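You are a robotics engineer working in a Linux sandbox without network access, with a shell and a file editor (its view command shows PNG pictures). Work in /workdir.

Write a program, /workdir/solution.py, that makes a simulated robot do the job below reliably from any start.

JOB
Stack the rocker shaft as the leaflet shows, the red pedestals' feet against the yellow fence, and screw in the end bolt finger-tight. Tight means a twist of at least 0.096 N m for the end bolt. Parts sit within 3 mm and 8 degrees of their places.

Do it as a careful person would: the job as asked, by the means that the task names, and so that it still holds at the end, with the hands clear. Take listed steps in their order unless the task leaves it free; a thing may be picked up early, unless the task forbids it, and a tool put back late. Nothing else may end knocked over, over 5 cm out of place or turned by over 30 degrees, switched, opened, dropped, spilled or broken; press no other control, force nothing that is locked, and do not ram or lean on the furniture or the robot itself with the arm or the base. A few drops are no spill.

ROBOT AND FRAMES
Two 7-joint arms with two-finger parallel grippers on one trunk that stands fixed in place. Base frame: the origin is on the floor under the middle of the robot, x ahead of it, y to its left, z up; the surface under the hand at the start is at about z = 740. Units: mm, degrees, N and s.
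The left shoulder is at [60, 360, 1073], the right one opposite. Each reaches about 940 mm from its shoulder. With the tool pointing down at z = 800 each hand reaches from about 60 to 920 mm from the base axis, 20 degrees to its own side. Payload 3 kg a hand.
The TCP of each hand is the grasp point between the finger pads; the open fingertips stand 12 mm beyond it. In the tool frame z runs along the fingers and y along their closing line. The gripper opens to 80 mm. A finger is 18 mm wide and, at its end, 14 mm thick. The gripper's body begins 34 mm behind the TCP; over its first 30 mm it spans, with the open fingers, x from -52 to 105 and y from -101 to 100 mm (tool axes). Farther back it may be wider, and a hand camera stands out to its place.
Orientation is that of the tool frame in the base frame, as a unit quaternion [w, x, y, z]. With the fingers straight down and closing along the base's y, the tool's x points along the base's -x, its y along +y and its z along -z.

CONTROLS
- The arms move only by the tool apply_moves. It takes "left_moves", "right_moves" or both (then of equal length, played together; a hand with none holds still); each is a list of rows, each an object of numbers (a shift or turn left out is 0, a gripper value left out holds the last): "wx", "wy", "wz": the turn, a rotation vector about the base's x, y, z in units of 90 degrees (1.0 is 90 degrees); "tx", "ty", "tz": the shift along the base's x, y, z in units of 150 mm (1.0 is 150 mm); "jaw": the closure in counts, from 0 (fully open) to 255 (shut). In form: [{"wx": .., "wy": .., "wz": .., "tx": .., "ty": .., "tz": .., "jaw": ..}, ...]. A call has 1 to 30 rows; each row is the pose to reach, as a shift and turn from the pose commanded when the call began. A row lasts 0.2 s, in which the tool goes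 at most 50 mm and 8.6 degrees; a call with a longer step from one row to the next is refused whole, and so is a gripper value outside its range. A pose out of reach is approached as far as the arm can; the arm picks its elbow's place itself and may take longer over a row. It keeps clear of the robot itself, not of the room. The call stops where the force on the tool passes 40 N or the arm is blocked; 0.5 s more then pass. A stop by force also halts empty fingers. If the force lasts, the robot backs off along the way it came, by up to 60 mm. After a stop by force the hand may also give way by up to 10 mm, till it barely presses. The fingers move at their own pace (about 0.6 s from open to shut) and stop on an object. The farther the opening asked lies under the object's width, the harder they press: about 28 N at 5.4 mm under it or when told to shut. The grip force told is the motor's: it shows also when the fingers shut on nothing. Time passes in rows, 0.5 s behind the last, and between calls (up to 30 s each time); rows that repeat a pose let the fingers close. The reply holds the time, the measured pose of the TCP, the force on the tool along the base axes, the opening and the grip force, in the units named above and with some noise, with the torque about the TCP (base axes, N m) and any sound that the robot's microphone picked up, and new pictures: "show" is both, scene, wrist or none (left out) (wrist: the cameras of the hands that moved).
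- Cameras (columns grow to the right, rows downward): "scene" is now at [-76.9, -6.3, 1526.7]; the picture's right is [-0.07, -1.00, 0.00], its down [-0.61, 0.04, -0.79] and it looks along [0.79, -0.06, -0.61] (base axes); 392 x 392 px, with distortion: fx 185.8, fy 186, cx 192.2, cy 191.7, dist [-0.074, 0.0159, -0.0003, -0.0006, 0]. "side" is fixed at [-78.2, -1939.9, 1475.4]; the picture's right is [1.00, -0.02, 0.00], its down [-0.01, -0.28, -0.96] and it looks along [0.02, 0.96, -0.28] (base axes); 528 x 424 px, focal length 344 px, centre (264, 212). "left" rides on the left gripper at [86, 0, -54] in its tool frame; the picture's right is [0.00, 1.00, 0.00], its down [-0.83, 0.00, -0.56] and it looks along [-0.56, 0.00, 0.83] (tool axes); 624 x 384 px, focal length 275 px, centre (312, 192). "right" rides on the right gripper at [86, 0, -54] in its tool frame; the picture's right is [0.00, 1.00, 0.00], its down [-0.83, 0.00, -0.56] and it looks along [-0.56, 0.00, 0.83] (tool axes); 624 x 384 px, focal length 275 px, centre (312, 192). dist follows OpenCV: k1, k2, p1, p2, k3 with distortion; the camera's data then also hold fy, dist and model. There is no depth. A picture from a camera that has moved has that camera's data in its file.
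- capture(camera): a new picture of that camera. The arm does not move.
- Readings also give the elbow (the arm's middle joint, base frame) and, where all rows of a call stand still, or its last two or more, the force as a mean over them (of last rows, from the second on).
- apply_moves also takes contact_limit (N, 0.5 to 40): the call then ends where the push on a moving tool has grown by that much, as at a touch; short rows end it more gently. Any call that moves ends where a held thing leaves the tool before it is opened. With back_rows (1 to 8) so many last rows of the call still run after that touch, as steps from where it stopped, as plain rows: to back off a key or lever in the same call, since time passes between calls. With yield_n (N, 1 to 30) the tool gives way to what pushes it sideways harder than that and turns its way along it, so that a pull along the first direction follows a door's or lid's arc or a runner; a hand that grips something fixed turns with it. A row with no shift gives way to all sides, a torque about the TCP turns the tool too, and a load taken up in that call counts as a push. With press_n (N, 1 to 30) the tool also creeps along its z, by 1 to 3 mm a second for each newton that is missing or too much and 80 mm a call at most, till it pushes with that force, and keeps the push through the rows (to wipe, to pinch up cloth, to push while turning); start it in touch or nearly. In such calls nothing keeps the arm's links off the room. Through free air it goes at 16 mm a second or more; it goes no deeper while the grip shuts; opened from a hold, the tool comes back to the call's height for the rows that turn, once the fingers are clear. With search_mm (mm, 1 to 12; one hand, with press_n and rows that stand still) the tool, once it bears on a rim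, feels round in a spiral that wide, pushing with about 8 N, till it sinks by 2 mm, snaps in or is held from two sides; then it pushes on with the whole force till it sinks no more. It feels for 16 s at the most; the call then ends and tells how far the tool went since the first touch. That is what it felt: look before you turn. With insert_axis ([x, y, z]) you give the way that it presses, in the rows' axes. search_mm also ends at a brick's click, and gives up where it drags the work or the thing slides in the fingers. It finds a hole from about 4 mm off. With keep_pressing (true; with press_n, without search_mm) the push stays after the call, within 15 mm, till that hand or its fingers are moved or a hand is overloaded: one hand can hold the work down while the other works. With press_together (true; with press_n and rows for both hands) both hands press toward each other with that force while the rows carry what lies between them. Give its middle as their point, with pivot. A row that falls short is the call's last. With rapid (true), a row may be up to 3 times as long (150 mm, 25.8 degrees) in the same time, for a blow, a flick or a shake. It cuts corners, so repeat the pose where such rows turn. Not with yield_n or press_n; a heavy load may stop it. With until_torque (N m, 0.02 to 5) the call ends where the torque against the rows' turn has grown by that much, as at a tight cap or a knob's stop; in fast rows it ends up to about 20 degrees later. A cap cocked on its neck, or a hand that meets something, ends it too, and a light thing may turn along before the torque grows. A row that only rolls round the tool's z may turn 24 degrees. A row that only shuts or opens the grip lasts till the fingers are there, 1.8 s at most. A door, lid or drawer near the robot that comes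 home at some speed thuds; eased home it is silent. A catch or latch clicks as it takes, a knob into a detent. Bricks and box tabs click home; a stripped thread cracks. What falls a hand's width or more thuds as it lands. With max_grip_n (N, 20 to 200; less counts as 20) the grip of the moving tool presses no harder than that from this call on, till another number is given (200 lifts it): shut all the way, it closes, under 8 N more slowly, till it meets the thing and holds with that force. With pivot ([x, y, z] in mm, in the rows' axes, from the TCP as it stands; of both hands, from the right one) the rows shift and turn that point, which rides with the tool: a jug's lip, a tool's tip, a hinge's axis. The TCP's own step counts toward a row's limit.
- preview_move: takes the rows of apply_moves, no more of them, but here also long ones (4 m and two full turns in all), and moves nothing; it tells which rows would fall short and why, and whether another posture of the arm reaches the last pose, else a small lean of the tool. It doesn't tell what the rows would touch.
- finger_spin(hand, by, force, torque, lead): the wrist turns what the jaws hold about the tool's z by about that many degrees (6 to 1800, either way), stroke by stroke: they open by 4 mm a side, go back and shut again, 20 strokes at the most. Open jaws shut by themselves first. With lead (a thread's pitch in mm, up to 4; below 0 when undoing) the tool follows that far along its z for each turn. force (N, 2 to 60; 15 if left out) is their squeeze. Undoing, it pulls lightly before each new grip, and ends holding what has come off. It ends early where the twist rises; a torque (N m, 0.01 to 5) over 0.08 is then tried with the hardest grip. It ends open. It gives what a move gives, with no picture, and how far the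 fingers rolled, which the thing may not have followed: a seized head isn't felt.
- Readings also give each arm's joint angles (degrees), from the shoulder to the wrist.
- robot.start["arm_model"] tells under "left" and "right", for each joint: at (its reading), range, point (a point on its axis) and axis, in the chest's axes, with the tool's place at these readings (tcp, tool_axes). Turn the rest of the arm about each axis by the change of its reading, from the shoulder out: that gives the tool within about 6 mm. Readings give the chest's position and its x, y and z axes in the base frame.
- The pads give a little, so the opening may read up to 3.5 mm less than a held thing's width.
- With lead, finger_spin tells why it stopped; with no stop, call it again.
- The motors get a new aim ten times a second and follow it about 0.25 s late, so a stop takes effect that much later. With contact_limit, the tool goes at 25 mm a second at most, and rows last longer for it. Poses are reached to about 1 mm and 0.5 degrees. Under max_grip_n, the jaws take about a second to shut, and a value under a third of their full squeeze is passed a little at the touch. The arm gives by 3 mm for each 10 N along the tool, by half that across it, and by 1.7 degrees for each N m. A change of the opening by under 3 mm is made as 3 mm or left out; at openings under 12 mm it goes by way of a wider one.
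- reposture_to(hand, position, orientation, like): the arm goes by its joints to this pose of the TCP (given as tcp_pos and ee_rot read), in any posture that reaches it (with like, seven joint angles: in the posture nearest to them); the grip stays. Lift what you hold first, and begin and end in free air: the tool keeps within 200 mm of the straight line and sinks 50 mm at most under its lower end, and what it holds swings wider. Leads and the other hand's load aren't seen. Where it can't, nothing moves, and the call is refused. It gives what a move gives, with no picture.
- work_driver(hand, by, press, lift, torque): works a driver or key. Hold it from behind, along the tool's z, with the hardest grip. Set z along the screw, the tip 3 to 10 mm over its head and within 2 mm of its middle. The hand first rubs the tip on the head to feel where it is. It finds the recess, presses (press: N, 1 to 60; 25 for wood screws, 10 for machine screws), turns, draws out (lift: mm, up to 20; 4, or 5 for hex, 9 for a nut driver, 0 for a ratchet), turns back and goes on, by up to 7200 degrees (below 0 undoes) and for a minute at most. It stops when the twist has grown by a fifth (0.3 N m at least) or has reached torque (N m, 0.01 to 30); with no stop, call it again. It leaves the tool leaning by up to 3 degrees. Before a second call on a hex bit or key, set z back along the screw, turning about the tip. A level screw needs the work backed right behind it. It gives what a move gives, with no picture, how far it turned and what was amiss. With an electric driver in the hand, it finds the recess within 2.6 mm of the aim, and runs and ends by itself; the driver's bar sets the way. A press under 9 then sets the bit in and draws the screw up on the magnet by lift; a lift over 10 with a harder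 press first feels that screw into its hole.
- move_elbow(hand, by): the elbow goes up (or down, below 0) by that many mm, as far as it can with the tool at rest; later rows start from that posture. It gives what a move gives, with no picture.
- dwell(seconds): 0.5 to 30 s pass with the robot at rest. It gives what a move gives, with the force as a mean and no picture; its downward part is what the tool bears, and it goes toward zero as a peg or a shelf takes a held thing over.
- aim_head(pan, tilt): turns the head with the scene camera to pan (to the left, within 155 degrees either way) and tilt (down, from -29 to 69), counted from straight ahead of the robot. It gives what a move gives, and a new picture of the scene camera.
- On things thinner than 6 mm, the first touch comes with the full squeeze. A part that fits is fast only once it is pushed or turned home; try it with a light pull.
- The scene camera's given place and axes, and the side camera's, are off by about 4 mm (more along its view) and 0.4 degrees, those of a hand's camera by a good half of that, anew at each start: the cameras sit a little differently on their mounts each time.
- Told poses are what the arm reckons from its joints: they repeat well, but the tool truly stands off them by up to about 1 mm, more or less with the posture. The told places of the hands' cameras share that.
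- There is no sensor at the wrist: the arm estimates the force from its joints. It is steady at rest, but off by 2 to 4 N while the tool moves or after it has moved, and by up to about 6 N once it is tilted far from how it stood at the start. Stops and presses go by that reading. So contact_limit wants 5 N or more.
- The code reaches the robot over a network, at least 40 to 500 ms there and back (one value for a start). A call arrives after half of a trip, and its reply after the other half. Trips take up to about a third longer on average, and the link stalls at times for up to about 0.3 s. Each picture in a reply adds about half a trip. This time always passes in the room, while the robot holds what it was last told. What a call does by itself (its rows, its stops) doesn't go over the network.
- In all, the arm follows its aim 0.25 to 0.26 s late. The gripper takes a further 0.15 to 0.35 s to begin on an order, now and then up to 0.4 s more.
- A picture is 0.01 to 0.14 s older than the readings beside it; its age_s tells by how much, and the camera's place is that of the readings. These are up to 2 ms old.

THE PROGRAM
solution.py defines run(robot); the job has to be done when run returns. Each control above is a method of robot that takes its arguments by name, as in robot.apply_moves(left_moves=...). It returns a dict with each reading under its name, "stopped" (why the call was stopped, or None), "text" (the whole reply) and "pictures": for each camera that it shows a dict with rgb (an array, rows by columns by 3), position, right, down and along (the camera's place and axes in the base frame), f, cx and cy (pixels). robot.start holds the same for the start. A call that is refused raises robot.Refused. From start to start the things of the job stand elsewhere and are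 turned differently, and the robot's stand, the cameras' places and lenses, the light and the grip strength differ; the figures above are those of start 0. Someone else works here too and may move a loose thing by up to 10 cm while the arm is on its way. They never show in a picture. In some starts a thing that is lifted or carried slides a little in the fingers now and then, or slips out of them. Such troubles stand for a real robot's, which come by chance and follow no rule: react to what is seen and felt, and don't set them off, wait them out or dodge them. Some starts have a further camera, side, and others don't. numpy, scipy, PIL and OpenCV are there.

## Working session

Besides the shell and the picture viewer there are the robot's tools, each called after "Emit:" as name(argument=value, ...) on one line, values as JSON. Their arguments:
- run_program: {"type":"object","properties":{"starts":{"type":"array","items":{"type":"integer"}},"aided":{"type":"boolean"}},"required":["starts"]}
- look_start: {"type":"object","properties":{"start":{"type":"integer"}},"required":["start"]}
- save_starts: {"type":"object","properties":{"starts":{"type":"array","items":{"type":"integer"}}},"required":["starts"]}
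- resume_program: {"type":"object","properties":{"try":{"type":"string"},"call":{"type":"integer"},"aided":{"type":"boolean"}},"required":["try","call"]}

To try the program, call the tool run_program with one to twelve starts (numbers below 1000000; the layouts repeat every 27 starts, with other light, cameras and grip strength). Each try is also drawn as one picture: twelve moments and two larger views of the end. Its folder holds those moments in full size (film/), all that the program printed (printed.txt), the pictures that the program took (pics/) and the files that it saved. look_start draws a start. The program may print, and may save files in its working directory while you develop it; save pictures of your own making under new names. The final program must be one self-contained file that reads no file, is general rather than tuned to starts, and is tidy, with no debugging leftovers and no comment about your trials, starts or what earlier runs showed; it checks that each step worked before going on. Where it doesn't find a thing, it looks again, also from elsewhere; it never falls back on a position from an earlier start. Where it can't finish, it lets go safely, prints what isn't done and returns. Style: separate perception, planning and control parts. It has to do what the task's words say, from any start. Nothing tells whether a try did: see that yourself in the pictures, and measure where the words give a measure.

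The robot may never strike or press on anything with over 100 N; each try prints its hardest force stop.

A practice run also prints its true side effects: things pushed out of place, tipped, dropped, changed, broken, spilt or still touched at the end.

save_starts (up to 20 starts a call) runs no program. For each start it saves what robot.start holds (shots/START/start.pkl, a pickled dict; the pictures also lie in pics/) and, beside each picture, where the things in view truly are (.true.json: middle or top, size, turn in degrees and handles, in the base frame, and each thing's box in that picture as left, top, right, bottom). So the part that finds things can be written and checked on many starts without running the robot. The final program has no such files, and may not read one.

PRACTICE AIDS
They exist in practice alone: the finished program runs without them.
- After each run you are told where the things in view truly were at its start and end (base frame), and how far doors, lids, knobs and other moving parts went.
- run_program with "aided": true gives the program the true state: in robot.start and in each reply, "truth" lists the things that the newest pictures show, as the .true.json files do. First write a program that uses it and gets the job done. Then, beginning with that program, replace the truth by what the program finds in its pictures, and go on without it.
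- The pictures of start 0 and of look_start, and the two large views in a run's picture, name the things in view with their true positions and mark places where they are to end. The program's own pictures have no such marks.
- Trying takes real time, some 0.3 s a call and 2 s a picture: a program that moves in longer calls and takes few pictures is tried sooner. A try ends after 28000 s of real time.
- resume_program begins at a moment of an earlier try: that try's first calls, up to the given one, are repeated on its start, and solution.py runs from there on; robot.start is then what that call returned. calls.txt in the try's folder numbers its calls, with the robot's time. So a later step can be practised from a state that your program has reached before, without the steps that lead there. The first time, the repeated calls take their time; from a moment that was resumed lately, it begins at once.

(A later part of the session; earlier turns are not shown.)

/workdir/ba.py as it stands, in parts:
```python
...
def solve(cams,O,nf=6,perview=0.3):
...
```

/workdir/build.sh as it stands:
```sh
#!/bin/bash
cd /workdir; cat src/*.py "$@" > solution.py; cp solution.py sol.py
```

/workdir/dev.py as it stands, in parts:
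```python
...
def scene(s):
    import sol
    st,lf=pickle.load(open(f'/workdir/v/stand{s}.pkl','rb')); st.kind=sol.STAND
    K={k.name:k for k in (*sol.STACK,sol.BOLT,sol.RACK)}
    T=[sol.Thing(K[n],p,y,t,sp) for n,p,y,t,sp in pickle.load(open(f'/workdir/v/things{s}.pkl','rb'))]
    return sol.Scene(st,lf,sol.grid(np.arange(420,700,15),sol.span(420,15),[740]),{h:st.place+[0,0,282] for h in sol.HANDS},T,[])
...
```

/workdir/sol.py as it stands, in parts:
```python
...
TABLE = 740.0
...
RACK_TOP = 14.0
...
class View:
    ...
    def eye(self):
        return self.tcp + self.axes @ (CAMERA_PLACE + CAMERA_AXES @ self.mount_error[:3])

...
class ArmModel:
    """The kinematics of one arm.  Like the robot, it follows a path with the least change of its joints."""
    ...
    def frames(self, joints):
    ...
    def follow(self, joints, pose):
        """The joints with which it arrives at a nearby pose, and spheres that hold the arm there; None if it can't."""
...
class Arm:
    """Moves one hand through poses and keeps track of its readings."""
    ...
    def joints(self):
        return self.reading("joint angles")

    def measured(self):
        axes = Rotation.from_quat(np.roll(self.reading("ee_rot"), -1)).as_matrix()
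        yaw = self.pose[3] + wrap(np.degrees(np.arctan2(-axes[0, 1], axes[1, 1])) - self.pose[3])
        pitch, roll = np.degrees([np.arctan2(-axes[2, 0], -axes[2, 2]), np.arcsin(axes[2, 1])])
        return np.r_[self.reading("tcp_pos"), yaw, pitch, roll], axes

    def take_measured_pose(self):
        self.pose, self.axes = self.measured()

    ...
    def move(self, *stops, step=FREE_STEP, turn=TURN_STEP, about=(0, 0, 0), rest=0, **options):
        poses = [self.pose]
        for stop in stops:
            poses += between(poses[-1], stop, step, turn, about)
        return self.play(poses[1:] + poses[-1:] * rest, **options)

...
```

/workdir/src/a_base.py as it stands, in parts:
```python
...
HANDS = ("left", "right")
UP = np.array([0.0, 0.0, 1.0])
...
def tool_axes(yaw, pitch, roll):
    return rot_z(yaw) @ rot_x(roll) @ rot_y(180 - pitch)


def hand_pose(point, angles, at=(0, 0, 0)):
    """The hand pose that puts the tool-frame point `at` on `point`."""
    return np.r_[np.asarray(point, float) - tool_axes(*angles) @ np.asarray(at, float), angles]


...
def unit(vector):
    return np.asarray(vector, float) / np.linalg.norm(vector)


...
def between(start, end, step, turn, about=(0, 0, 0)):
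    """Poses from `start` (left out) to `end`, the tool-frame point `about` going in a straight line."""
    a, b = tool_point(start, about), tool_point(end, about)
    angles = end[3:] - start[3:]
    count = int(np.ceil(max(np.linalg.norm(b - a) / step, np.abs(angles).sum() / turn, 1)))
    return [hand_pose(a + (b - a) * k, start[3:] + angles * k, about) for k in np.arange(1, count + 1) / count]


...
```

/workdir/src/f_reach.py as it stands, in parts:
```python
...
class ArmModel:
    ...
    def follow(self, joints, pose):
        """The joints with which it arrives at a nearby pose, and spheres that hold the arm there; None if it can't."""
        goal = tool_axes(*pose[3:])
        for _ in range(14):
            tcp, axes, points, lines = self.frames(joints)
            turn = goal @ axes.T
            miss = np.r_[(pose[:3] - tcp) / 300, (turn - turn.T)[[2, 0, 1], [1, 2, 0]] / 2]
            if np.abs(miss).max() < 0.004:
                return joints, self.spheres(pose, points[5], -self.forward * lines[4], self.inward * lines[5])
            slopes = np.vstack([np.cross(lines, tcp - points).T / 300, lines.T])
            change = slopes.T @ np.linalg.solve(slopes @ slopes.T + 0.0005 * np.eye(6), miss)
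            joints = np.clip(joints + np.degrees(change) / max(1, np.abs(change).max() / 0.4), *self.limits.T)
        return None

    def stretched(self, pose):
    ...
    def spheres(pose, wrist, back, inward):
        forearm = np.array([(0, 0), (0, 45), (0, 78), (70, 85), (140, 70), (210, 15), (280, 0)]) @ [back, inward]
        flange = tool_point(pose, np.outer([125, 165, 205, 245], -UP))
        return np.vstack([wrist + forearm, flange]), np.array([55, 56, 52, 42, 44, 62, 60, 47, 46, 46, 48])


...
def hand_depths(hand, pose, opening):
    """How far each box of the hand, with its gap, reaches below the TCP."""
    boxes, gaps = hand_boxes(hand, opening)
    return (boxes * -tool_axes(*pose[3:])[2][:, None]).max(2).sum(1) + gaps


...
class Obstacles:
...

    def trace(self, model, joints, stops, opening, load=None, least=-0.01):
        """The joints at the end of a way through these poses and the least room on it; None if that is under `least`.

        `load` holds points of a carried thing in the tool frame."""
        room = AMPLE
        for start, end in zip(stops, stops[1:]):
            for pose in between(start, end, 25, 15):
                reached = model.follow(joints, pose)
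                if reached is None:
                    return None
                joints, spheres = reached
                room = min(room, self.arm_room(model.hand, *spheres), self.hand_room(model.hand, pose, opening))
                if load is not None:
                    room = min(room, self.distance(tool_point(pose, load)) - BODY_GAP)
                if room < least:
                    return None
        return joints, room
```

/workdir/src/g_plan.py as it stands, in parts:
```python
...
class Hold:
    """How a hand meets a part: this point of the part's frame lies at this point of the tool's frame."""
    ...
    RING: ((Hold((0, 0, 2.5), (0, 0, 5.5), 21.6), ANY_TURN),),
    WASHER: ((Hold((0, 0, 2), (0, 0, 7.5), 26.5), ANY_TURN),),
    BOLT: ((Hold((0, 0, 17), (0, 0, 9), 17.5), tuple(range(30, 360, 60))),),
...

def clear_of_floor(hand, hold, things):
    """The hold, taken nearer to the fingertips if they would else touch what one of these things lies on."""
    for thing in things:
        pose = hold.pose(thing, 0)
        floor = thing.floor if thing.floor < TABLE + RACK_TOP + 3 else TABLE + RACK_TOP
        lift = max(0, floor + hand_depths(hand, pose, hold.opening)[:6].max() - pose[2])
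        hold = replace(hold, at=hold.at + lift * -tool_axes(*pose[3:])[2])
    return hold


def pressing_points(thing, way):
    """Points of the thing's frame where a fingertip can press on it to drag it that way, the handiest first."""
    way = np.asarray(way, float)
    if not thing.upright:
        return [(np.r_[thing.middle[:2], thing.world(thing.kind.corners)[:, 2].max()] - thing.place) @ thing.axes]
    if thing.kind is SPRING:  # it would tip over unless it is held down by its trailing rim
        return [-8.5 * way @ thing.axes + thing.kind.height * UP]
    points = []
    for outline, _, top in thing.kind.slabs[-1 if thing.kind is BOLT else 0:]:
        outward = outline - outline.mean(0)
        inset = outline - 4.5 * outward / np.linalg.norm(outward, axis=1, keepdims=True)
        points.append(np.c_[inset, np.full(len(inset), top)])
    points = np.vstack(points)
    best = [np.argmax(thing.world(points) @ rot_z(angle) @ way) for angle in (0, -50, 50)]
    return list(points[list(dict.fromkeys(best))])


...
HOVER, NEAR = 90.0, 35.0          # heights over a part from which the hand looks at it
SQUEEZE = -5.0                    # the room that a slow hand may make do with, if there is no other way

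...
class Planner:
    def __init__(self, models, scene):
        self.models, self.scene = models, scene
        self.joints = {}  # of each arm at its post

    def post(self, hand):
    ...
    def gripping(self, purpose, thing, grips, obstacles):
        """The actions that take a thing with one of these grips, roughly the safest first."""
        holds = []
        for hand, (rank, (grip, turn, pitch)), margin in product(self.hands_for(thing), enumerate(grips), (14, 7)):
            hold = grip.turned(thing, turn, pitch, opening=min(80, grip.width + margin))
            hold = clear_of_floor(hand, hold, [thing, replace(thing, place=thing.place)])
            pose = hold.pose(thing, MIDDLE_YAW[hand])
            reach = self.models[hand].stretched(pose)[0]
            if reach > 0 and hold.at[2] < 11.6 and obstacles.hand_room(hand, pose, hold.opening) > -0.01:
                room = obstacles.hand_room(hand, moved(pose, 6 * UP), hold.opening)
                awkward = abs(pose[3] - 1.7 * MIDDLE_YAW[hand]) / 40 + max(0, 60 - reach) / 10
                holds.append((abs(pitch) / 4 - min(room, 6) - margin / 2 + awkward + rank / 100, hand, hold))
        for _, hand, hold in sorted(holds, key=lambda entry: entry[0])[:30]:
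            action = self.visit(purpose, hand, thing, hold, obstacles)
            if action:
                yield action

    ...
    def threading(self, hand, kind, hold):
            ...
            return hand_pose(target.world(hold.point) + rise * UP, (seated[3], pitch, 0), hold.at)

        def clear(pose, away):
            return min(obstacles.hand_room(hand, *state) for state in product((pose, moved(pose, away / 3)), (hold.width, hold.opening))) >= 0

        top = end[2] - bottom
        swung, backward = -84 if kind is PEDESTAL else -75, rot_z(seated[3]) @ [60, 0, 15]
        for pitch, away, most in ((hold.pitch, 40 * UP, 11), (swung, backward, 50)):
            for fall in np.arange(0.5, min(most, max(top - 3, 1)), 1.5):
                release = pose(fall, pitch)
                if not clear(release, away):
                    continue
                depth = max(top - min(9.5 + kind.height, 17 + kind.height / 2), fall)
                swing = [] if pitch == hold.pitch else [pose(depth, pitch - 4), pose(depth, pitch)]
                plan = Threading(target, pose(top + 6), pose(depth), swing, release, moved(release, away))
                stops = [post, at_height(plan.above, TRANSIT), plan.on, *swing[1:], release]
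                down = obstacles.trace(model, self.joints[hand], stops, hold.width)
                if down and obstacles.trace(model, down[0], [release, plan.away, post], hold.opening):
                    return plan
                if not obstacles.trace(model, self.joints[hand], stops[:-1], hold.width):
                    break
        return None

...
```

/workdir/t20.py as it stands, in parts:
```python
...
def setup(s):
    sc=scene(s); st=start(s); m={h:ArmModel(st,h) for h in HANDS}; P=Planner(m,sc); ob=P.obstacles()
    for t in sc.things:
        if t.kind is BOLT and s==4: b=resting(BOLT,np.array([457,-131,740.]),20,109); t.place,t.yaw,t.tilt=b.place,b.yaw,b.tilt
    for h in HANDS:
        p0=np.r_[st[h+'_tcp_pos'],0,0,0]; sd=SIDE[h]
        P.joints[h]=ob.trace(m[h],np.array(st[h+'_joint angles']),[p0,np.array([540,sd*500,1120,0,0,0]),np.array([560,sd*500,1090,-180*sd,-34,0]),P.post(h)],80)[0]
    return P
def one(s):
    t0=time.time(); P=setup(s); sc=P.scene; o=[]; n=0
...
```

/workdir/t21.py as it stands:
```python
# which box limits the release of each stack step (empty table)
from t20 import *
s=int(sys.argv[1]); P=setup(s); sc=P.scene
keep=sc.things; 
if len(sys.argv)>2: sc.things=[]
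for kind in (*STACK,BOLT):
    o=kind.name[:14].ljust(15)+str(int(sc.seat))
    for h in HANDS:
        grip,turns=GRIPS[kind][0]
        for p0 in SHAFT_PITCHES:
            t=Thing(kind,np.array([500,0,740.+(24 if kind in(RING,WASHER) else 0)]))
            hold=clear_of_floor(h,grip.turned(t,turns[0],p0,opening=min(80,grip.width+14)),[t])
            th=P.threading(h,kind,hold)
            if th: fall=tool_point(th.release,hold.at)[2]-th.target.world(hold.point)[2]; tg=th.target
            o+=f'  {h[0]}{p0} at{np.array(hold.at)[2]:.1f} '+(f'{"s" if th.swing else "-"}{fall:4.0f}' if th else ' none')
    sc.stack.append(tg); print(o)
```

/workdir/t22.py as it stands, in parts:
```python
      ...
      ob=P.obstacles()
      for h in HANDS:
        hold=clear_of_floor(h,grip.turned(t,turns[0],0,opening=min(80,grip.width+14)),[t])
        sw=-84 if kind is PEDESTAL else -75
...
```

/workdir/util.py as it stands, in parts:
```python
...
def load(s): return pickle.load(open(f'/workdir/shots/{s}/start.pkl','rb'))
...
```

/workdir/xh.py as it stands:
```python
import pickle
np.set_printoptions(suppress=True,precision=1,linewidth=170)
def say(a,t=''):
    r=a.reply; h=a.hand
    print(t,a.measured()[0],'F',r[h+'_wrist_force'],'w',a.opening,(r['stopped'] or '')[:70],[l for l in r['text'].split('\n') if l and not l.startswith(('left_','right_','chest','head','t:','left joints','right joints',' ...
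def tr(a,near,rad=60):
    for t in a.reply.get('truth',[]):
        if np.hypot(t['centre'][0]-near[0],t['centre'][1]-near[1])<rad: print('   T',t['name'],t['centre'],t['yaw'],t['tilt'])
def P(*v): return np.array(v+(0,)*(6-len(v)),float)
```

```bash
cd /workdir && python - <<'EOF'
from dev import *
import sol
print([(s,*scene(s).stand.place[:2].round().astype(int).tolist()) for s in range(27)])
EOF
cat x1.py | head -30
```

```text
[(0, 710, 0), (1, 761, -51), (2, 710, -50), (3, 710, 0), (4, 660, 100), (5, 660, -101), (6, 709, -101), (7, 710, -101), (8, 661, 0), (9, 711, -100), (10, 711, 50), (11, 660, -50), (12, 660, -1), (13, 710, 0), (14, 711, 50), (15, 709, 0), (16, 661, 0), (17, 710, -50), (18, 709, 50), (19, 660, 0), (20, 661, 0), (21, 710, -100), (22, 660, 99), (23, 661, -51), (24, 759, -50), (25, 711, -49), (26, 710, -101)]
def drag(a,bore,h,ang,op,vec,depth,**kw):
    tips=grid([-8.5,8.5],[-op/2-14.5,op/2+14.5],[11]); tip=tips[(tips@tool_axes(*ang).T)[:,2].argmin()]
    at=lambda z,d=(0,0):hand_pose([bore[0]+d[0],bore[1]+d[1],740+h+z],ang,tip)
    a.move(at_height(at(0),1062),opening=op); a.move(at(40),at(4),rest=2,look=True); print(a.reply[a.hand+'_wrist_force']); tr(a,bore,40)
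    a.move(at(-12),step=1.5,contact_limit=5); z=tool_point(a.measured()[0],tip)[2]-740-h; print('  dip %.1f'%z,a.reply[a.hand+'_wrist_force'])
    z+=depth
    a.move(at(z),at(z,vec),step=5,**(kw or dict(contact_limit=20))); say(a,'dragged '+str(vec))
    a.take_measured_pose(); a.move(at(60,vec),look=True,rest=1); tr(a,np.add(bore,vec),70)
    a.move(at_height(a.pose,1062))
def run(robot):
    L,R=Arm(robot,'left'),Arm(robot,'right')
    L.move(P(470,500,1090,-90)); R.move(P(470,-300,1090,180))
    def where(p): return np.array(min([t['centre'][:2] for t in R.reply['truth'] if 'spring' in t['name']],key=lambda c:np.hypot(*(np.array(c)-p))))
    p=np.array([497.,-66])
    drag(R,p+[0,8],20,(180,-15,-40),80,(0,-50),-0.8); p=where(p)
    drag(R,p+[0,7],20,(180,0,-45),80,(0,-50),-0.8); p=where(p)
    drag(R,p+[0,13],20,(180,15,-30),0,(0,-50),-0.5); p=where(p)
    drag(R,p+[0,5],20,(180,15,-30),0,(0,-50),-0.8); p=where(p)
    drag(R,p+[0,8],20,(-80,-46,20),80,(0,-50),-0.8)
```

```bash
cd /workdir && cat > x2.py <<'EOF'
def nullstep(m,j,pose,d):
    tcp,axes,points,lines=m.frames(j)
    J=np.vstack([np.cross(lines,tcp-points).T/300,lines.T]); n=np.linalg.svd(J)[2][-1]
    e=m.frames(j+n*0.1)[2][3]-points[3]; n*=np.sign(e[1])
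    return m.follow(j+n*d,pose)[0]
def swivel(m,j):
    p=m.frames(j)[2]; ax=unit(p[5]-p[1]); side=unit(np.cross(UP,ax)); e=p[3]-p[1]
    return np.degrees(np.arctan2(e@side,e@np.cross(ax,side)))
def run(robot):
    L,R=Arm(robot,'left'),Arm(robot,'right'); m=ArmModel(robot.start,'left')
    R.move(P(540,-500,1120)); L.move(P(560,400,1120,-180,-34))
    for S in ((660,100),(760,100)):
      for sw in (-5,8,18,35):
        post=P(S[0]-75,S[1],1062,-180,-34.2); L.move(post)
        j=m.follow(np.array([-10,15,40,115,-50,35,-115.]),post)[0]
        for _ in range(300):
            if abs(swivel(m,j)-sw)<1: break
            j=nullstep(m,j,post,2*np.sign(sw-swivel(m,j)))
        q=np.roll(Rotation.from_matrix(tool_axes(*post[3:])).as_quat(),1)
        t0=L.reply['t']
        try: L.reply=robot.reposture_to(hand='left',position=post[:3].tolist(),orientation=q.tolist(),like=j.tolist())
        except robot.Refused as e: print('refused',e)
        print(S,sw,'asked',j.round(),'got',L.joints.round(),'sw %.0f'%swivel(m,L.joints),'dt %.1f'%(L.reply['t']-t0),(L.measured()[0]-post).round(1)); L.take_measured_pose()
        at=(7.5,0,9.5); pt=np.array([S[0]+25.5,S[1],1005.]); j=L.joints
        for b in [hand_pose(pt+40*UP,(-180,0,0),at)]+[hand_pose(pt,(-180,p,0),at) for p in (0,-40,-56,-72,-88)]+[hand_pose(pt-d*UP,(-180,-84,0),at) for d in (80,170)]+[hand_pose(pt-[60,0,155],(-180,-84,0),at),post]:
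            bad=0
            for p in between(L.pose,b,25,4,at):
                r=m.follow(j,p); bad+=r is None; j=r[0] if r else j
            t0=L.reply['t']; ok=L.move(b,about=at,step=30)
            if b[4]<-50 or b is post: print('   ',b[[2,4]].round(),L.joints.round(),'model',j.round(),bad,'err',np.abs(L.measured()[0]-b).max().round(1),'dt %.1f'%(L.reply['t']-t0),'' if ok else 'NOT '+str(L.reply['stopped']))
EOF
./build.sh xh.py x2.py
```

```text
(no output)
```

Emit:
run_program(starts=[5], aided=true)

```text
start 5: the program ran to its end; ended at 180 s after 98 calls; force stops 1, the hardest at 40 N; side effects: none; picture: runs/026_start5/film.png
truly, at the start (base frame, mm): exhaust rocker middle [427.0, 24.0, 747.0], turned 23.0 degrees; rocker pedestal middle [607.0, -191.0, 749.0], turned -83.0 degrees; intake rocker middle [549.0, 51.0, 747.0], turned -169.0 degrees; intake rocker middle [585.0, 155.0, 747.0], turned 70.0 degrees; rocker pedestal middle [646.0, -335.0, 749.0], turned -126.0 degrees; exhaust rocker middle [580.0, -36.0, 747.0], turned -98.0 degrees; copper ring middle [463.0, -127.0, 766.0], turned -120.0 degrees; oil feed banjo middle [749.0, -307.0, 745.0], turned 51.0 degrees; copper ring middle [435.0, -169.0, 766.0], turned -129.0 degrees; exhaust rocker middle [686.0, 36.0, 747.0], turned 87.0 degrees; rocker pedestal middle [752.0, -102.0, 749.0], turned 124.0 degrees; intake rocker middle [654.0, 141.0, 747.0], turned -84.0 degrees; spacer spring middle [791.0, -470.0, 750.0], turned -75.0 degrees; intake rocker middle [759.0, -6.0, 747.0], turned -126.0 degrees; rocker pedestal middle [674.0, -254.0, 749.0], turned 13.0 degrees; exhaust rocker middle [691.0, 210.0, 747.0], turned -179.0 degrees
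truly, at the end (base frame, mm): exhaust rocker middle [427.0, 24.0, 747.0], turned 23.0 degrees; rocker pedestal middle [607.0, -191.0, 749.0], turned -83.0 degrees; intake rocker middle [549.0, 51.0, 747.0], turned -169.0 degrees; intake rocker middle [588.0, 156.0, 747.0], turned 71.0 degrees; rocker pedestal middle [646.0, -335.0, 749.0], turned -126.0 degrees; exhaust rocker middle [580.0, -36.0, 747.0], turned -98.0 degrees; copper ring middle [463.0, -127.0, 766.0], turned -120.0 degrees; oil feed banjo middle [749.0, -307.0, 745.0], turned 51.0 degrees; exhaust rocker middle [686.0, 36.0, 747.0], turned 87.0 degrees; rocker pedestal middle [752.0, -102.0, 749.0], turned 124.0 degrees; intake rocker middle [654.0, 141.0, 747.0], turned -84.0 degrees; spacer spring middle [791.0, -470.0, 750.0], turned -75.0 degrees; intake rocker middle [759.0, -6.0, 747.0], turned -126.0 degrees; rocker pedestal middle [674.0, -254.0, 749.0], turned 13.0 degrees; exhaust rocker middle [691.0, 210.0, 747.0], turned -179.0 degrees; end bolt middle [554.0, -437.0, 751.0], turned 105.0 degrees
[829. -84.] [  18.   50.    8.   99. -153.   58.  -19.] model [  17.   50.    8.   99. -153.   57.  -20.] 0 err 0.3 dt 1.5 
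    [844. -84.] [  19.   42.    8.  113. -151.   63.  -17.] model [  19.   42.    9.  113. -151.   63.  -18.] 0 err 0.9 dt 1.6 
    [1062.  -34.] [   2.   12.   22.  115.  -40.   26. -126.] model [   5.   12.   19.  115.  -39.   26. -127.] 0 err 0.9 dt 2.5 
(760, 100) 18 asked [ -29.   20.   57.  113.  -57.   34. -117.] got [ -28.   20.   55.  113.  -56.   33. -117.] sw 16 dt 2.0 [ 0.3  0.2 -0.2 -0.   0.   0.1]
    [1004.  -56.] [  -6.   33.   30.   99. -105.   25.  -76.] model [  -6.   33.   30.   99. -105.   25.  -76.] 0 err 0.7 dt 1.4 
    [1001.  -72.] [  -4.   32.   29.  102. -136.   36.  -47.] model [  -4.   32.   29.  102. -135.   36.  -47.] 0 err 0.5 dt 1.4 
    [998. -88.] [  -1.   34.   28.  106. -152.   54.  -33.] model [  -2.   34.   29.  107. -152.   55.  -33.] 0 err 0.9 dt 1.3 
    [919. -84.] [  -0.   42.   27.  104. -154.   56.  -32.] model [  -0.   42.   27.  104. -154.   56.  -32.] 0 err 1.1 dt 1.5 
    [829. -84.] [   2.   53.   25.  100. -159.   62.  -29.] model [   2.   53.   25.  100. -159.   62.  -29.] 0 err 0.4 dt 1.7 
    [844. -84.] [   2.   45.   26.  114. -156.   68.  -26.] model [   1.   45.   27.  114. -157.   68.  -27.] 0 err 0.5 dt 1.5 
    [1062.  -34.] [ -16.   15.   41.  114.  -48.   30. -122.] model [ -17.   15.   42.  114.  -48.   30. -121.] 0 err 0.6 dt 2.5 
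(760, 100) 35 asked [ -42.   34.   75.  111.  -73.   46. -110.] got [ -41.   32.   73.  111.  -71.   45. -111.] sw 32 dt 2.0 [-0.1 -0.6  0.3 -0.1  0.1 -0.1]
    [1004.  -56.] [ -21.   39.   49.  100. -111.   34.  -80.] model [ -21.   40.   49.  100. -111.   34.  -80.] 0 err 0.6 dt 1.3 
    [1001.  -72.] [ -18.   38.   47.  103. -138.   42.  -55.] model [ -19.   39.   48.  103. -138.   43.  -56.] 0 err 0.4 dt 1.3 
    [998. -88.] [ -17.   40.   46.  108. -157.   59.  -41.] model [ -17.   40.   46.  108. -157.   59.  -41.] 0 err 0.3 dt 1.5 
    [919. -84.] [ -14.   49.   43.  105. -160.   61.  -40.] model [ -14.   49.   43.  105. -159.   60.  -41.] 0 err 0.6 dt 1.5 
    [829. -84.] [  -1.   55.   28.  100. -161.   63.  -31.] model [ -14.   49.   43.  105. -159.   60.  -41.] 4 err 0.8 dt 1.5 
    [844. -84.] [  -2.   46.   30.  114. -158.   69.  -28.] model [ -14.   49.   43.  105. -159.   60.  -41.] 3 err 1.4 dt 1.5 
    [1062.  -34.] [ -23.   17.   49.  114.  -52.   31. -119.] model [ -35.   25.   64.  112.  -63.   38. -114.] 0 err 0.3 dt 2.5
```

```bash
cd /workdir && head -42 runs/026_start5/printed.txt | cut -c1-170
```

```text
(660, 100) -5 asked [ -27.   -5.   53.  134.  -32.   21. -126.] got [ -26.   -4.   52.  133.  -33.   22. -125.] sw -4 dt 3.1 [ 0.3 -0.4  0.2  0.1  0.   0. ]
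    [1004.  -56.] [  -1.   17.   24.  118. -111.   24.  -60.] model [  -1.   17.   25.  118. -110.   24.  -61.] 0 err 0.9 dt 1.4 
    [1001.  -72.] [   2.   17.   26.  122. -135.   40.  -36.] model [   1.   17.   26.  122. -135.   40.  -37.] 0 err 0.9 dt 1.3 
    [998. -88.] [   5.   20.   25.  126. -147.   61.  -26.] model [   3.   20.   26.  126. -147.   61.  -26.] 0 err 0.5 dt 1.3 
    [919. -84.] [   5.   30.   25.  124. -149.   65.  -25.] model [   5.   29.   25.  124. -149.   64.  -25.] 0 err 0.7 dt 1.6 
    [829. -84.] [   8.   42.   22.  120. -154.   73.  -21.] model [   7.   43.   22.  120. -154.   73.  -22.] 0 err 0.5 dt 1.5 
    [844. -84.] [   8.   36.   25.  131. -150.   78.  -20.] model [   8.   36.   25.  131. -150.   78.  -20.] 0 err 0.9 dt 1.6 
    [1062.  -34.] [  -1.   -3.   28.  133.  -36.   22. -123.] model [  -4.   -3.   30.  133.  -36.   22. -123.] 0 err 0.8 dt 2.6 
(660, 100) 8 asked [  98.   -7.  -71.  132.  -50.   28. -114.] got [  94.   -6.  -66.  132.  -48.   27. -115.] sw 6 dt 3.9 [ 0.4 -0.1  0.1 -0.1  0.1  0.2]
    [1004.  -56.] [  84.   36.  -57.  128.   24.  -16. -161.] model [  83.   35.  -56.  128.   27.  -16. -164.] 0 err 0.5 dt 1.5 
    [1001.  -72.] [  86.   52.  -62.  129.   22.  -32. -145.] model [  81.   40.  -54.  128.   28.  -26. -162.] 2 err 0.5 dt 1.3 
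    [998. -88.] [ 97.  99. -85. 130.   4. -33. -84.] model [  81.   40.  -54.  128.   28.  -26. -162.] 4 err 1.4 dt 2.2 
    [919. -84.] [ 96.  99. -74. 127.  17. -33. -94.] model [  81.   40.  -54.  128.   28.  -26. -162.] 4 err 0.8 dt 1.6 
    [829. -84.] [  93.   98.  -66.  122.   33.  -33. -109.] model [  81.   40.  -54.  128.   28.  -26. -162.] 4 err 46.8 dt 1.5 NOT stopped in row 3 (left hand): the forc
    [844. -84.] [  93.   98.  -66.  122.   33.  -33. -109.] model [  81.   40.  -54.  128.   28.  -26. -162.] 3 err 58.5 dt 1.2 NOT stopped in row 2 (left hand): the arm 
    [1062.  -34.] [ 98.  99. -79. 129.  -6. -32. -75.] model [ 122.   30.  -94.  134.   31.   21. -171.] 5 err 160.9 dt 1.5 NOT None
(660, 100) 18 asked [ 111.  -17.  -81.  130.  -62.   35. -107.] got [ 110.  -15.  -80.  130.  -60.   34. -108.] sw 16 dt 2.3 [ 0.4 -0.1  0.6  0.  -0.1  0. ]
    [1004.  -56.] [ 147.  -28. -119.  120. -115.   37.  -68.] model [ 156.  -22. -130.  119. -113.   32.  -65.] 0 err 0.7 dt 1.3 
    [1001.  -72.] [ 147.  -30. -117.  124. -139.   51.  -49.] model [ 159.  -22. -130.  123. -136.   46.  -44.] 0 err 0.5 dt 1.3 
    [998. -88.] [ 151.  -33. -120.  128. -154.   70.  -39.] model [ 160.  -27. -129.  127. -151.   67.  -34.] 0 err 0.6 dt 1.3 
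    [919. -84.] [ 157.  -43. -127.  126. -158.   73.  -40.] model [ 160.  -40. -130.  126. -157.   72.  -37.] 0 err 0.9 dt 1.7 
    [829. -84.] [ 164.  -53. -136.  122. -164.   79.  -37.] model [ 160.  -44. -131.  125. -159.   74.  -38.] 3 err 2.0 dt 1.7 
    [844. -84.] [ 162.  -48. -133.  133. -162.   85.  -35.] model [ 160.  -44. -131.  125. -159.   74.  -38.] 3 err 0.7 dt 1.5 
    [1062.  -34.] [ 113.  -21.  -82.  130.  -66.   38. -105.] model [ 109.  -15.  -80.  130.  -60.   34. -108.] 0 err 0.4 dt 2.7 
(660, 100) 35 asked [ 117.  -32.  -82.  129.  -76.   48. -101.] got [ 116.  -30.  -82.  129.  -73.   46. -102.] sw 31 dt 1.5 [-0.3 -0.1  0.6 -0.   0.1  0.1]
    [1004.  -56.] [ 144.  -30. -115.  120. -116.   40.  -70.] model [ 145.  -29. -116.  120. -116.   38.  -69.] 0 err 0.3 dt 1.5 
    [1001.  -72.] [ 147.  -30. -117.  124. -138.   51.  -50.] model [ 147.  -29. -117.  124. -138.   51.  -49.] 0 err 0.6 dt 1.4 
    [998. -88.] [ 152.  -33. -121.  128. -154.   70.  -39.] model [ 153.  -32. -122.  128. -154.   69.  -39.] 0 err 0.6 dt 1.4 
    [919. -84.] [ 157.  -43. -127.  126. -158.   73.  -40.] model [ 158.  -42. -128.  126. -158.   73.  -39.] 0 err 0.8 dt 1.6 
    [829. -84.] [ 164.  -52. -135.  122. -164.   78.  -37.] model [ 159.  -45. -130.  125. -160.   74.  -38.] 3 err 7.8 dt 1.5 NOT None
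    [844. -84.] [ 162.  -49. -132.  133. -162.   85.  -35.] model [ 159.  -45. -130.  125. -160.   74.  -38.] 3 err 0.7 dt 1.3 
    [1062.  -34.] [ 114.  -22.  -82.  129.  -67.   39. -105.] model [ 112.  -18.  -81.  130.  -64.   36. -106.] 0 err 0.5 dt 2.7 
(760, 100) -5 asked [  43.   12.  -20.  116.  -24.   22. -136.] got [  44.   12.  -22.  116.  -23.   22. -137.] sw -5 dt 3.8 [ 0.4 -0.4 -0.1 -0.1  0.1 -0. ]
    [1004.  -56.] [  62.   42.  -51.  108.  -16.  -10. -127.] model [  63.   42.  -51.  109.  -14.  -10. -130.] 0 err 0.5 dt 1.3 
    [1001.  -72.] [  74.   63.  -67.  110.   -1.  -26. -119.] model [  74.   63.  -66.  110.    1.  -26. -122.] 0 err 0.8 dt 1.3 
    [998. -88.] [  77.   86.  -74.  108.   24.  -32. -118.] model [  75.   68.  -68.  110.    7.  -28. -121.] 3 err 0.4 dt 1.5 
    [919. -84.] [  76.   93.  -71.  104.   27.  -31. -116.] model [  75.   68.  -68.  110.    7.  -28. -121.] 4 err 0.6 dt 1.6 
    [829. -84.] [  76.   96.  -70.  102.   30.  -30. -116.] model [  75.   68.  -68.  110.    7.  -28. -121.] 4 err 65.8 dt 1.4 NOT stopped in row 3 (left hand): the arm 
    [844. -84.] [  78.   97.  -70.  104.   32.  -31. -115.] model [  75.   68.  -68.  110.    7.  -28. -121.] 4 err 47.8 dt 1.3 NOT stopped in row 3 (left hand): the arm 
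    [1062.  -34.] [  61.   14.  -40.  117.  -13.   21. -144.] model [  61.   14.  -39.  117.  -13.   21. -144.] 3 err 1.0 dt 2.3 
(760, 100) 8 asked [ -12.   14.   37.  114.  -46.   29. -122.] got [ -11.   14.   36.  114.  -46.   29. -123.] sw 9 dt 3.3 [-0.1 -0.4  0.7  0.1  0.1 -0.2]
    [1004.  -56.] [ 12.  30.   7.  98. -99.  16. -73.] model [ 11.  30.   8.  98. -99.  17. -73.] 0 err 0.7 dt 1.3 
```

```bash
cd /workdir
python - <<'EOF'
import re
p='/workdir/src/f_reach.py'; s=open(p).read()
s=s.replace('''        goal = tool_axes(*pose[3:])
        for _ in range(14):
            tcp, axes, points, lines = self.frames(joints)
            turn = goal @ axes.T
            miss = np.r_[(pose[:3] - tcp) / 300, (turn - turn.T)[[2, 0, 1], [1, 2, 0]] / 2]
            if np.abs(miss).max() < 0.004:
                return joints, self.spheres(pose, points[5], -self.forward * lines[4], self.inward * lines[5])
            slopes = np.vstack([np.cross(lines, tcp - points).T / 300, lines.T])
            change = slopes.T @ np.linalg.solve(slopes @ slopes.T + 0.0005 * np.eye(6), miss)
            joints = np.clip(joints + np.degrees(change) / max(1, np.abs(change).max() / 0.4), *self.limits.T)
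        return None
''','''        goal, free = tool_axes(*pose[3:]), np.ones(7)
        for _ in range(14):
            tcp, axes, points, lines = self.frames(joints)
            turn = goal @ axes.T
            miss = np.r_[(pose[:3] - tcp) / 300, (turn - turn.T)[[2, 0, 1], [1, 2, 0]] / 2]
            if np.abs(miss).max() < 0.004:
                return joints, self.spheres(pose, points[5], -self.forward * lines[4], self.inward * lines[5])
            slopes = np.vstack([np.cross(lines, tcp - points).T / 300, lines.T]) * free
            change = slopes.T @ np.linalg.solve(slopes @ slopes.T + 0.0005 * np.eye(6), miss)
            joints = np.clip(joints + np.degrees(change) / max(1, np.abs(change).max() / 0.4), *self.limits.T)
            free[4] = joints[4] not in self.limits[4]  # the elbow makes up for a forearm that is at its stop
        return None
''')
s=s.replace('''(210, 15), (280, 0)]) @ [back, inward]''','''(210, 15), (280, 0), (384, 0)]) @ [back, inward]''').replace("[55, 56, 52, 42, 44, 62, 60, 47, 46, 46, 48]","[55, 56, 52, 42, 44, 62, 60, 110, 47, 46, 46, 48]")
s=s.replace("def trace(self, model, joints, stops, opening, load=None, least=-0.01):","def trace(self, model, joints, stops, opening, load=None, least=-0.01, about=(0, 0, 0)):").replace("between(start, end, 25, 15)","between(start, end, 25, 15, about)")
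open(p,'w').write(s)

p='/workdir/src/g_plan.py'; s=open(p).read()
s=s.replace("WASHER: ((Hold((0, 0, 2), (0, 0, 7.5), 26.5)","WASHER: ((Hold((0, 0, 2), (0, 0, 9), 26.5)")
old=s[s.index("def clear_of_floor"):s.index("def pressing_points")]
s=s.replace(old,'''def clear_of_floor(hand, hold, thing):
    """The hold, taken nearer to the fingertips if they would else touch what the thing lies on."""
    pose = hold.pose(thing, 0)
    lift = max(0, min(thing.floor, TABLE + RACK_TOP) + hand_depths(hand, pose, hold.opening)[:6].max() - pose[2])
    return replace(hold, at=hold.at - lift * tool_axes(*pose[3:])[2])


''')
s=s.replace("clear_of_floor(hand, hold, [thing, replace(thing, place=thing.place)])","clear_of_floor(hand, hold, thing)")
s=s.replace('''        self.joints = {}  # of each arm at its post
''','''        self.postures = {hand: (models[hand].follow(POSTURE, self.post(hand)) or [POSTURE])[0] for hand in HANDS}
        self.joints = dict(self.postures)  # of each arm as it last stood at its post
''')
s=s.replace('''SQUEEZE = -5.0 ''','''POSTURE = np.array([-10.0, 18, 46, 110, -55, 38, -112])  # at the post: the elbow out, so that the wrist can swing low
SQUEEZE = -5.0 ''')
s=s.replace("np.arange(0.5, min(most, max(top - 3, 1)), 1.5)","np.arange(0.5, min(most, max(top - 2, 1)), 1.2)")
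s=s.replace("obstacles.trace(model, self.joints[hand], stops, hold.width)","obstacles.trace(model, self.joints[hand], stops, hold.width, about=hold.at)").replace("stops[:-1], hold.width)","stops[:-1], hold.width, about=hold.at)")
open(p,'w').write(s)
p='/workdir/t20.py'; s=open(p).read()
s=s[:s.index("    for h in HANDS:\n        p0")]+s[s.index("    return P\n"):]
open(p,'w').write(s)
EOF
sed -i 's/,\[t\])/,t)/' t21.py t22.py; ./build.sh; for s in 4 1; do OMP_NUM_THREADS=1 python t21.py $s e > v/o$s.txt & done; wait; paste <(cut -c1-100 v/o4.txt | sed 's/at[0-9.]* //g') <(cut -c19-100 v/o1.txt| sed 's/at[0-9.]* //g')
```

```text
black rocker   774  l0 s  10  l-15 s   9  r0 s  10  r-15 s   9	  l0  none  l-15 s   9  r0 s  10  r-15 s   9
red pedestal   788  l0 s  32  l-15 s  32  r0 s  32  r-15 s  32	  l0  none  l-15 s  32  r0  none  r-15 s  32
silver rocker  806  l0 s   0  l-15 s   0  r0 s   0  r-15 s   0	  l0  none  l-15 s   0  r0 s   0  r-15 s   0
blue spring    820  l0 s   2  l-15 s   2  r0 s   2  r-15 s   2	  l0  none  l-15 s   2  r0 s   2  r-15 s   2
silver rocker  840  l0 s   0  l-15 s   0  r0 s   0  r-15 s   0	  l0  none  l-15 s   0  r0 s   0  r-15 s   0
red pedestal   854  l0 s   6  l-15 s   6  r0 s   6  r-15 s   6	  l0  none  l-15 s   6  r0  none  r-15 s   6
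black rocker   872  l0 s   0  l-15 s   0  r0 s   0  r-15 s   0	  l0  none  l-15 s   0  r0 s   0  r-15 s   0
copper ring    886  l0 s   9  l-15 s   9  r0 s   9  r-15 s   9	  l0  none  l-15 s   9  r0 s   9  r-15 s   9
brass banjo    891  l0 s   0  l-15 s   0  r0 s   0  r-15 s   0	  l0  none  l-15 s   0  r0 s   0  r-15 s   0
copper ring    901  l0 s   9  l-15 s   9  r0 s   9  r-15 s   9	  l0  none  l-15 s   9  r0 s   9  r-15 s   9
black rocker   906  l0 s   0  l-15 s   0  r0 s   0  r-15 s   0	  l0  none  l-15 s   0  r0 s   0  r-15 s   0
red pedestal   920  l0 s  29  l-15 s  29  r0 s  29  r-15 s  29	  l0  none  l-15 s  29  r0  none  r-15 s  29
silver rocker  938  l0 s   0  l-15 s   0  r0 s   0  r-15 s   0	  l0  none  l-15 s   0  r0 s   0  r-15 s   0
blue spring    952  l0 s   2  l-15 s   2  r0 s   2  r-15 s   2	  l0  none  l-15 s   2  r0 s   2  r-15 s   2
silver rocker  972  l0 -   8  l-15 -   6  r0 -   8  r-15 -   6	  l0  none  l-15 -   6  r0 -   8  r-15 -   6
red pedestal   986  l0 -   0  l-15 -   0  r0 -   0  r-15 -   0	  l0  none  l-15 -   0  r0  none  r-15 -   0
black rocker   1004  l0 -   0  l-15 -   0  r0 -   0  r-15 -   0	4  l0  none  l-15 -   0  r0 -   0  r-15 -   0
black washer   1018  l0 -   2  l-15 -   2  r0 -   2  r-15  none	8  l0  none  l-15  none  r0 -   2  r-15  none
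end bolt       1022  l0 -   0  l-15 -   0  r0 -   0  r-15  none	2  l0  none  l-15  none  r0 -   0  r-15  none
```

```bash
cd /workdir && python - <<'EOF'
from util import load
import numpy as np
for k in ('left_tcp_pos','right_tcp_pos','left_ee_rot','right_ee_rot','chest position'):
    a=np.array([load(s)[k] for s in range(27)]); print(k,a.min(0),a.max(0))
EOF
grep -rh "left the tool" runs/*/printed.txt | cut -c1-260 | head -3; grep -rh "twist" runs/015*/printed.txt | cut -c1-400 | head; cat e10.py | head -20; cat e11.py
```

```text
left_tcp_pos [ 419.4  215.3 1115.1] [ 622.   425.  1219.7]
right_tcp_pos [ 473.3 -324.1 1118.9] [ 665.8  -42.7 1220.3]
left_ee_rot [-0.001 -0.001  1.    -0.001] [0.001 0.001 1.    0.   ]
right_ee_rot [-0.001 -0.001  1.    -0.001] [0.001 0.001 1.    0.001]
chest position [  -0.1   -0.2 1072.8] [   0.1    0.2 1073.3]
  !! t 66.6 [708.1, 0.4, 1008.5] pit -25.1 F [-1.9, -0.6, 1.5] T [0.0, 0.18, -0.03] w 16.3  stopped in row 5 (right hand): the held thing left the tool; the commanded pose is now the measured one stopped in row 5 (right hand): the held thing left the tool; the
 piv t 66.6 [708.1, 0.4, 1008.5] pit -25.1 F [-1.9, -0.6, 1.5] T [0.0, 0.18, -0.03] w 16.3  stopped in row 5 (right hand): the held thing left the tool; the commanded pose is now the measured one stopped in row 5 (right hand): the held thing left the tool; the
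  !! t 226.3 [749.0, -236.3, 942.6] pit -0.1 F [0.0, 0.8, 0.4] T [0.04, 0.0, -0.07] w 0.0  stopped in row 5 (right hand): the held thing left the tool; the comma 
spin t 185.6 [709.9, -0.2, 1040.2] pit 0.8 F [-0.4, -0.1, -0.7] T [-0.03, -0.01, -0.08] w 26.5  the twist at the wrist rose to the torque asked for 
stops so far: 1 | fingers rolled: 209.0 | strokes: 4 | stopped: the twist at the wrist rose to the torque asked for
def run(robot):
    r=A(robot,'right')
    def find(near):
        r.go(show='wrist')
        t=min([t for t in r.L['truth'] if 'ped' in t['name']],key=lambda t:np.hypot(*(np.array(t['centre'][:2])-near)))
        return np.array(t['centre'][:2]),t['yaw']
    c=np.array([576,-24.]); y=175
    def test(tag,dx,jaw,**kw):
        nonlocal c,y
        r.go([*c,830,y-90,0],jaw=55); c,y=find(c); y%=360
        g=c+(dx-8.5)*U(y+90); gy=y-90
        r.go([*g,753.5,gy,0],step=20,hold=1); r.go(jaw=jaw,**kw); W=[r.L['right_grip_width']]
        w=lambda:W.append(r.L['right_grip_width'])
        r.go(hold=10); w(); r.go([*g,800,gy,0],step=10); w(); r.go(hold=15); w(); W.append('fast')
        r.go([*g,1060,gy,0]); w(); r.go([710,0,1060,180,0]); w(); r.go(hold=10); w(); r.go([*g,1060,gy,0],[*g,790,gy,0]); w()
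        r.go([*g,754.5,gy,0],step=10,hold=1); w(); f=r.L['right_grasp_force']; r.go(jaw=55); print(tag,c,y,W,f)
        r.go([*c,830,gy,0])
    r.go([576,-24,1000,85,0])
    test('plain',0,0)
    test('dx8',8,0)
def run(robot):
    r=A(robot,'right')
    def find(name,near):
        r.go(show='wrist')
        c=[t for t in r.L['truth'] if name in t['name']]
        t=min(c,key=lambda t:np.hypot(*(np.array(t['centre'][:2])-near)))
        return t['centre'],t['yaw'],t['tilt']
    g=[749.4,-235.6]
    r.go([*g,1000,79,0],[*g,790,79,0],jaw=42); r.go([*g,753.5,79,0],step=15,hold=1); r.go(jaw=0); r.say('grip'); print(find('banjo',g))
    for st in (20,30,40,48,48):
        W=[]
        for i in range(3):
            r.go([*g,753.5+st*4,79,0],step=st+.1); W.append(r.L['right_grip_width'])
            if r.L['stopped']: return
            r.go([*g,760,79,0],step=st+.1); W.append(r.L['right_grip_width'])
            if r.L['stopped']: return
        print(st,W,find('banjo',g))
```

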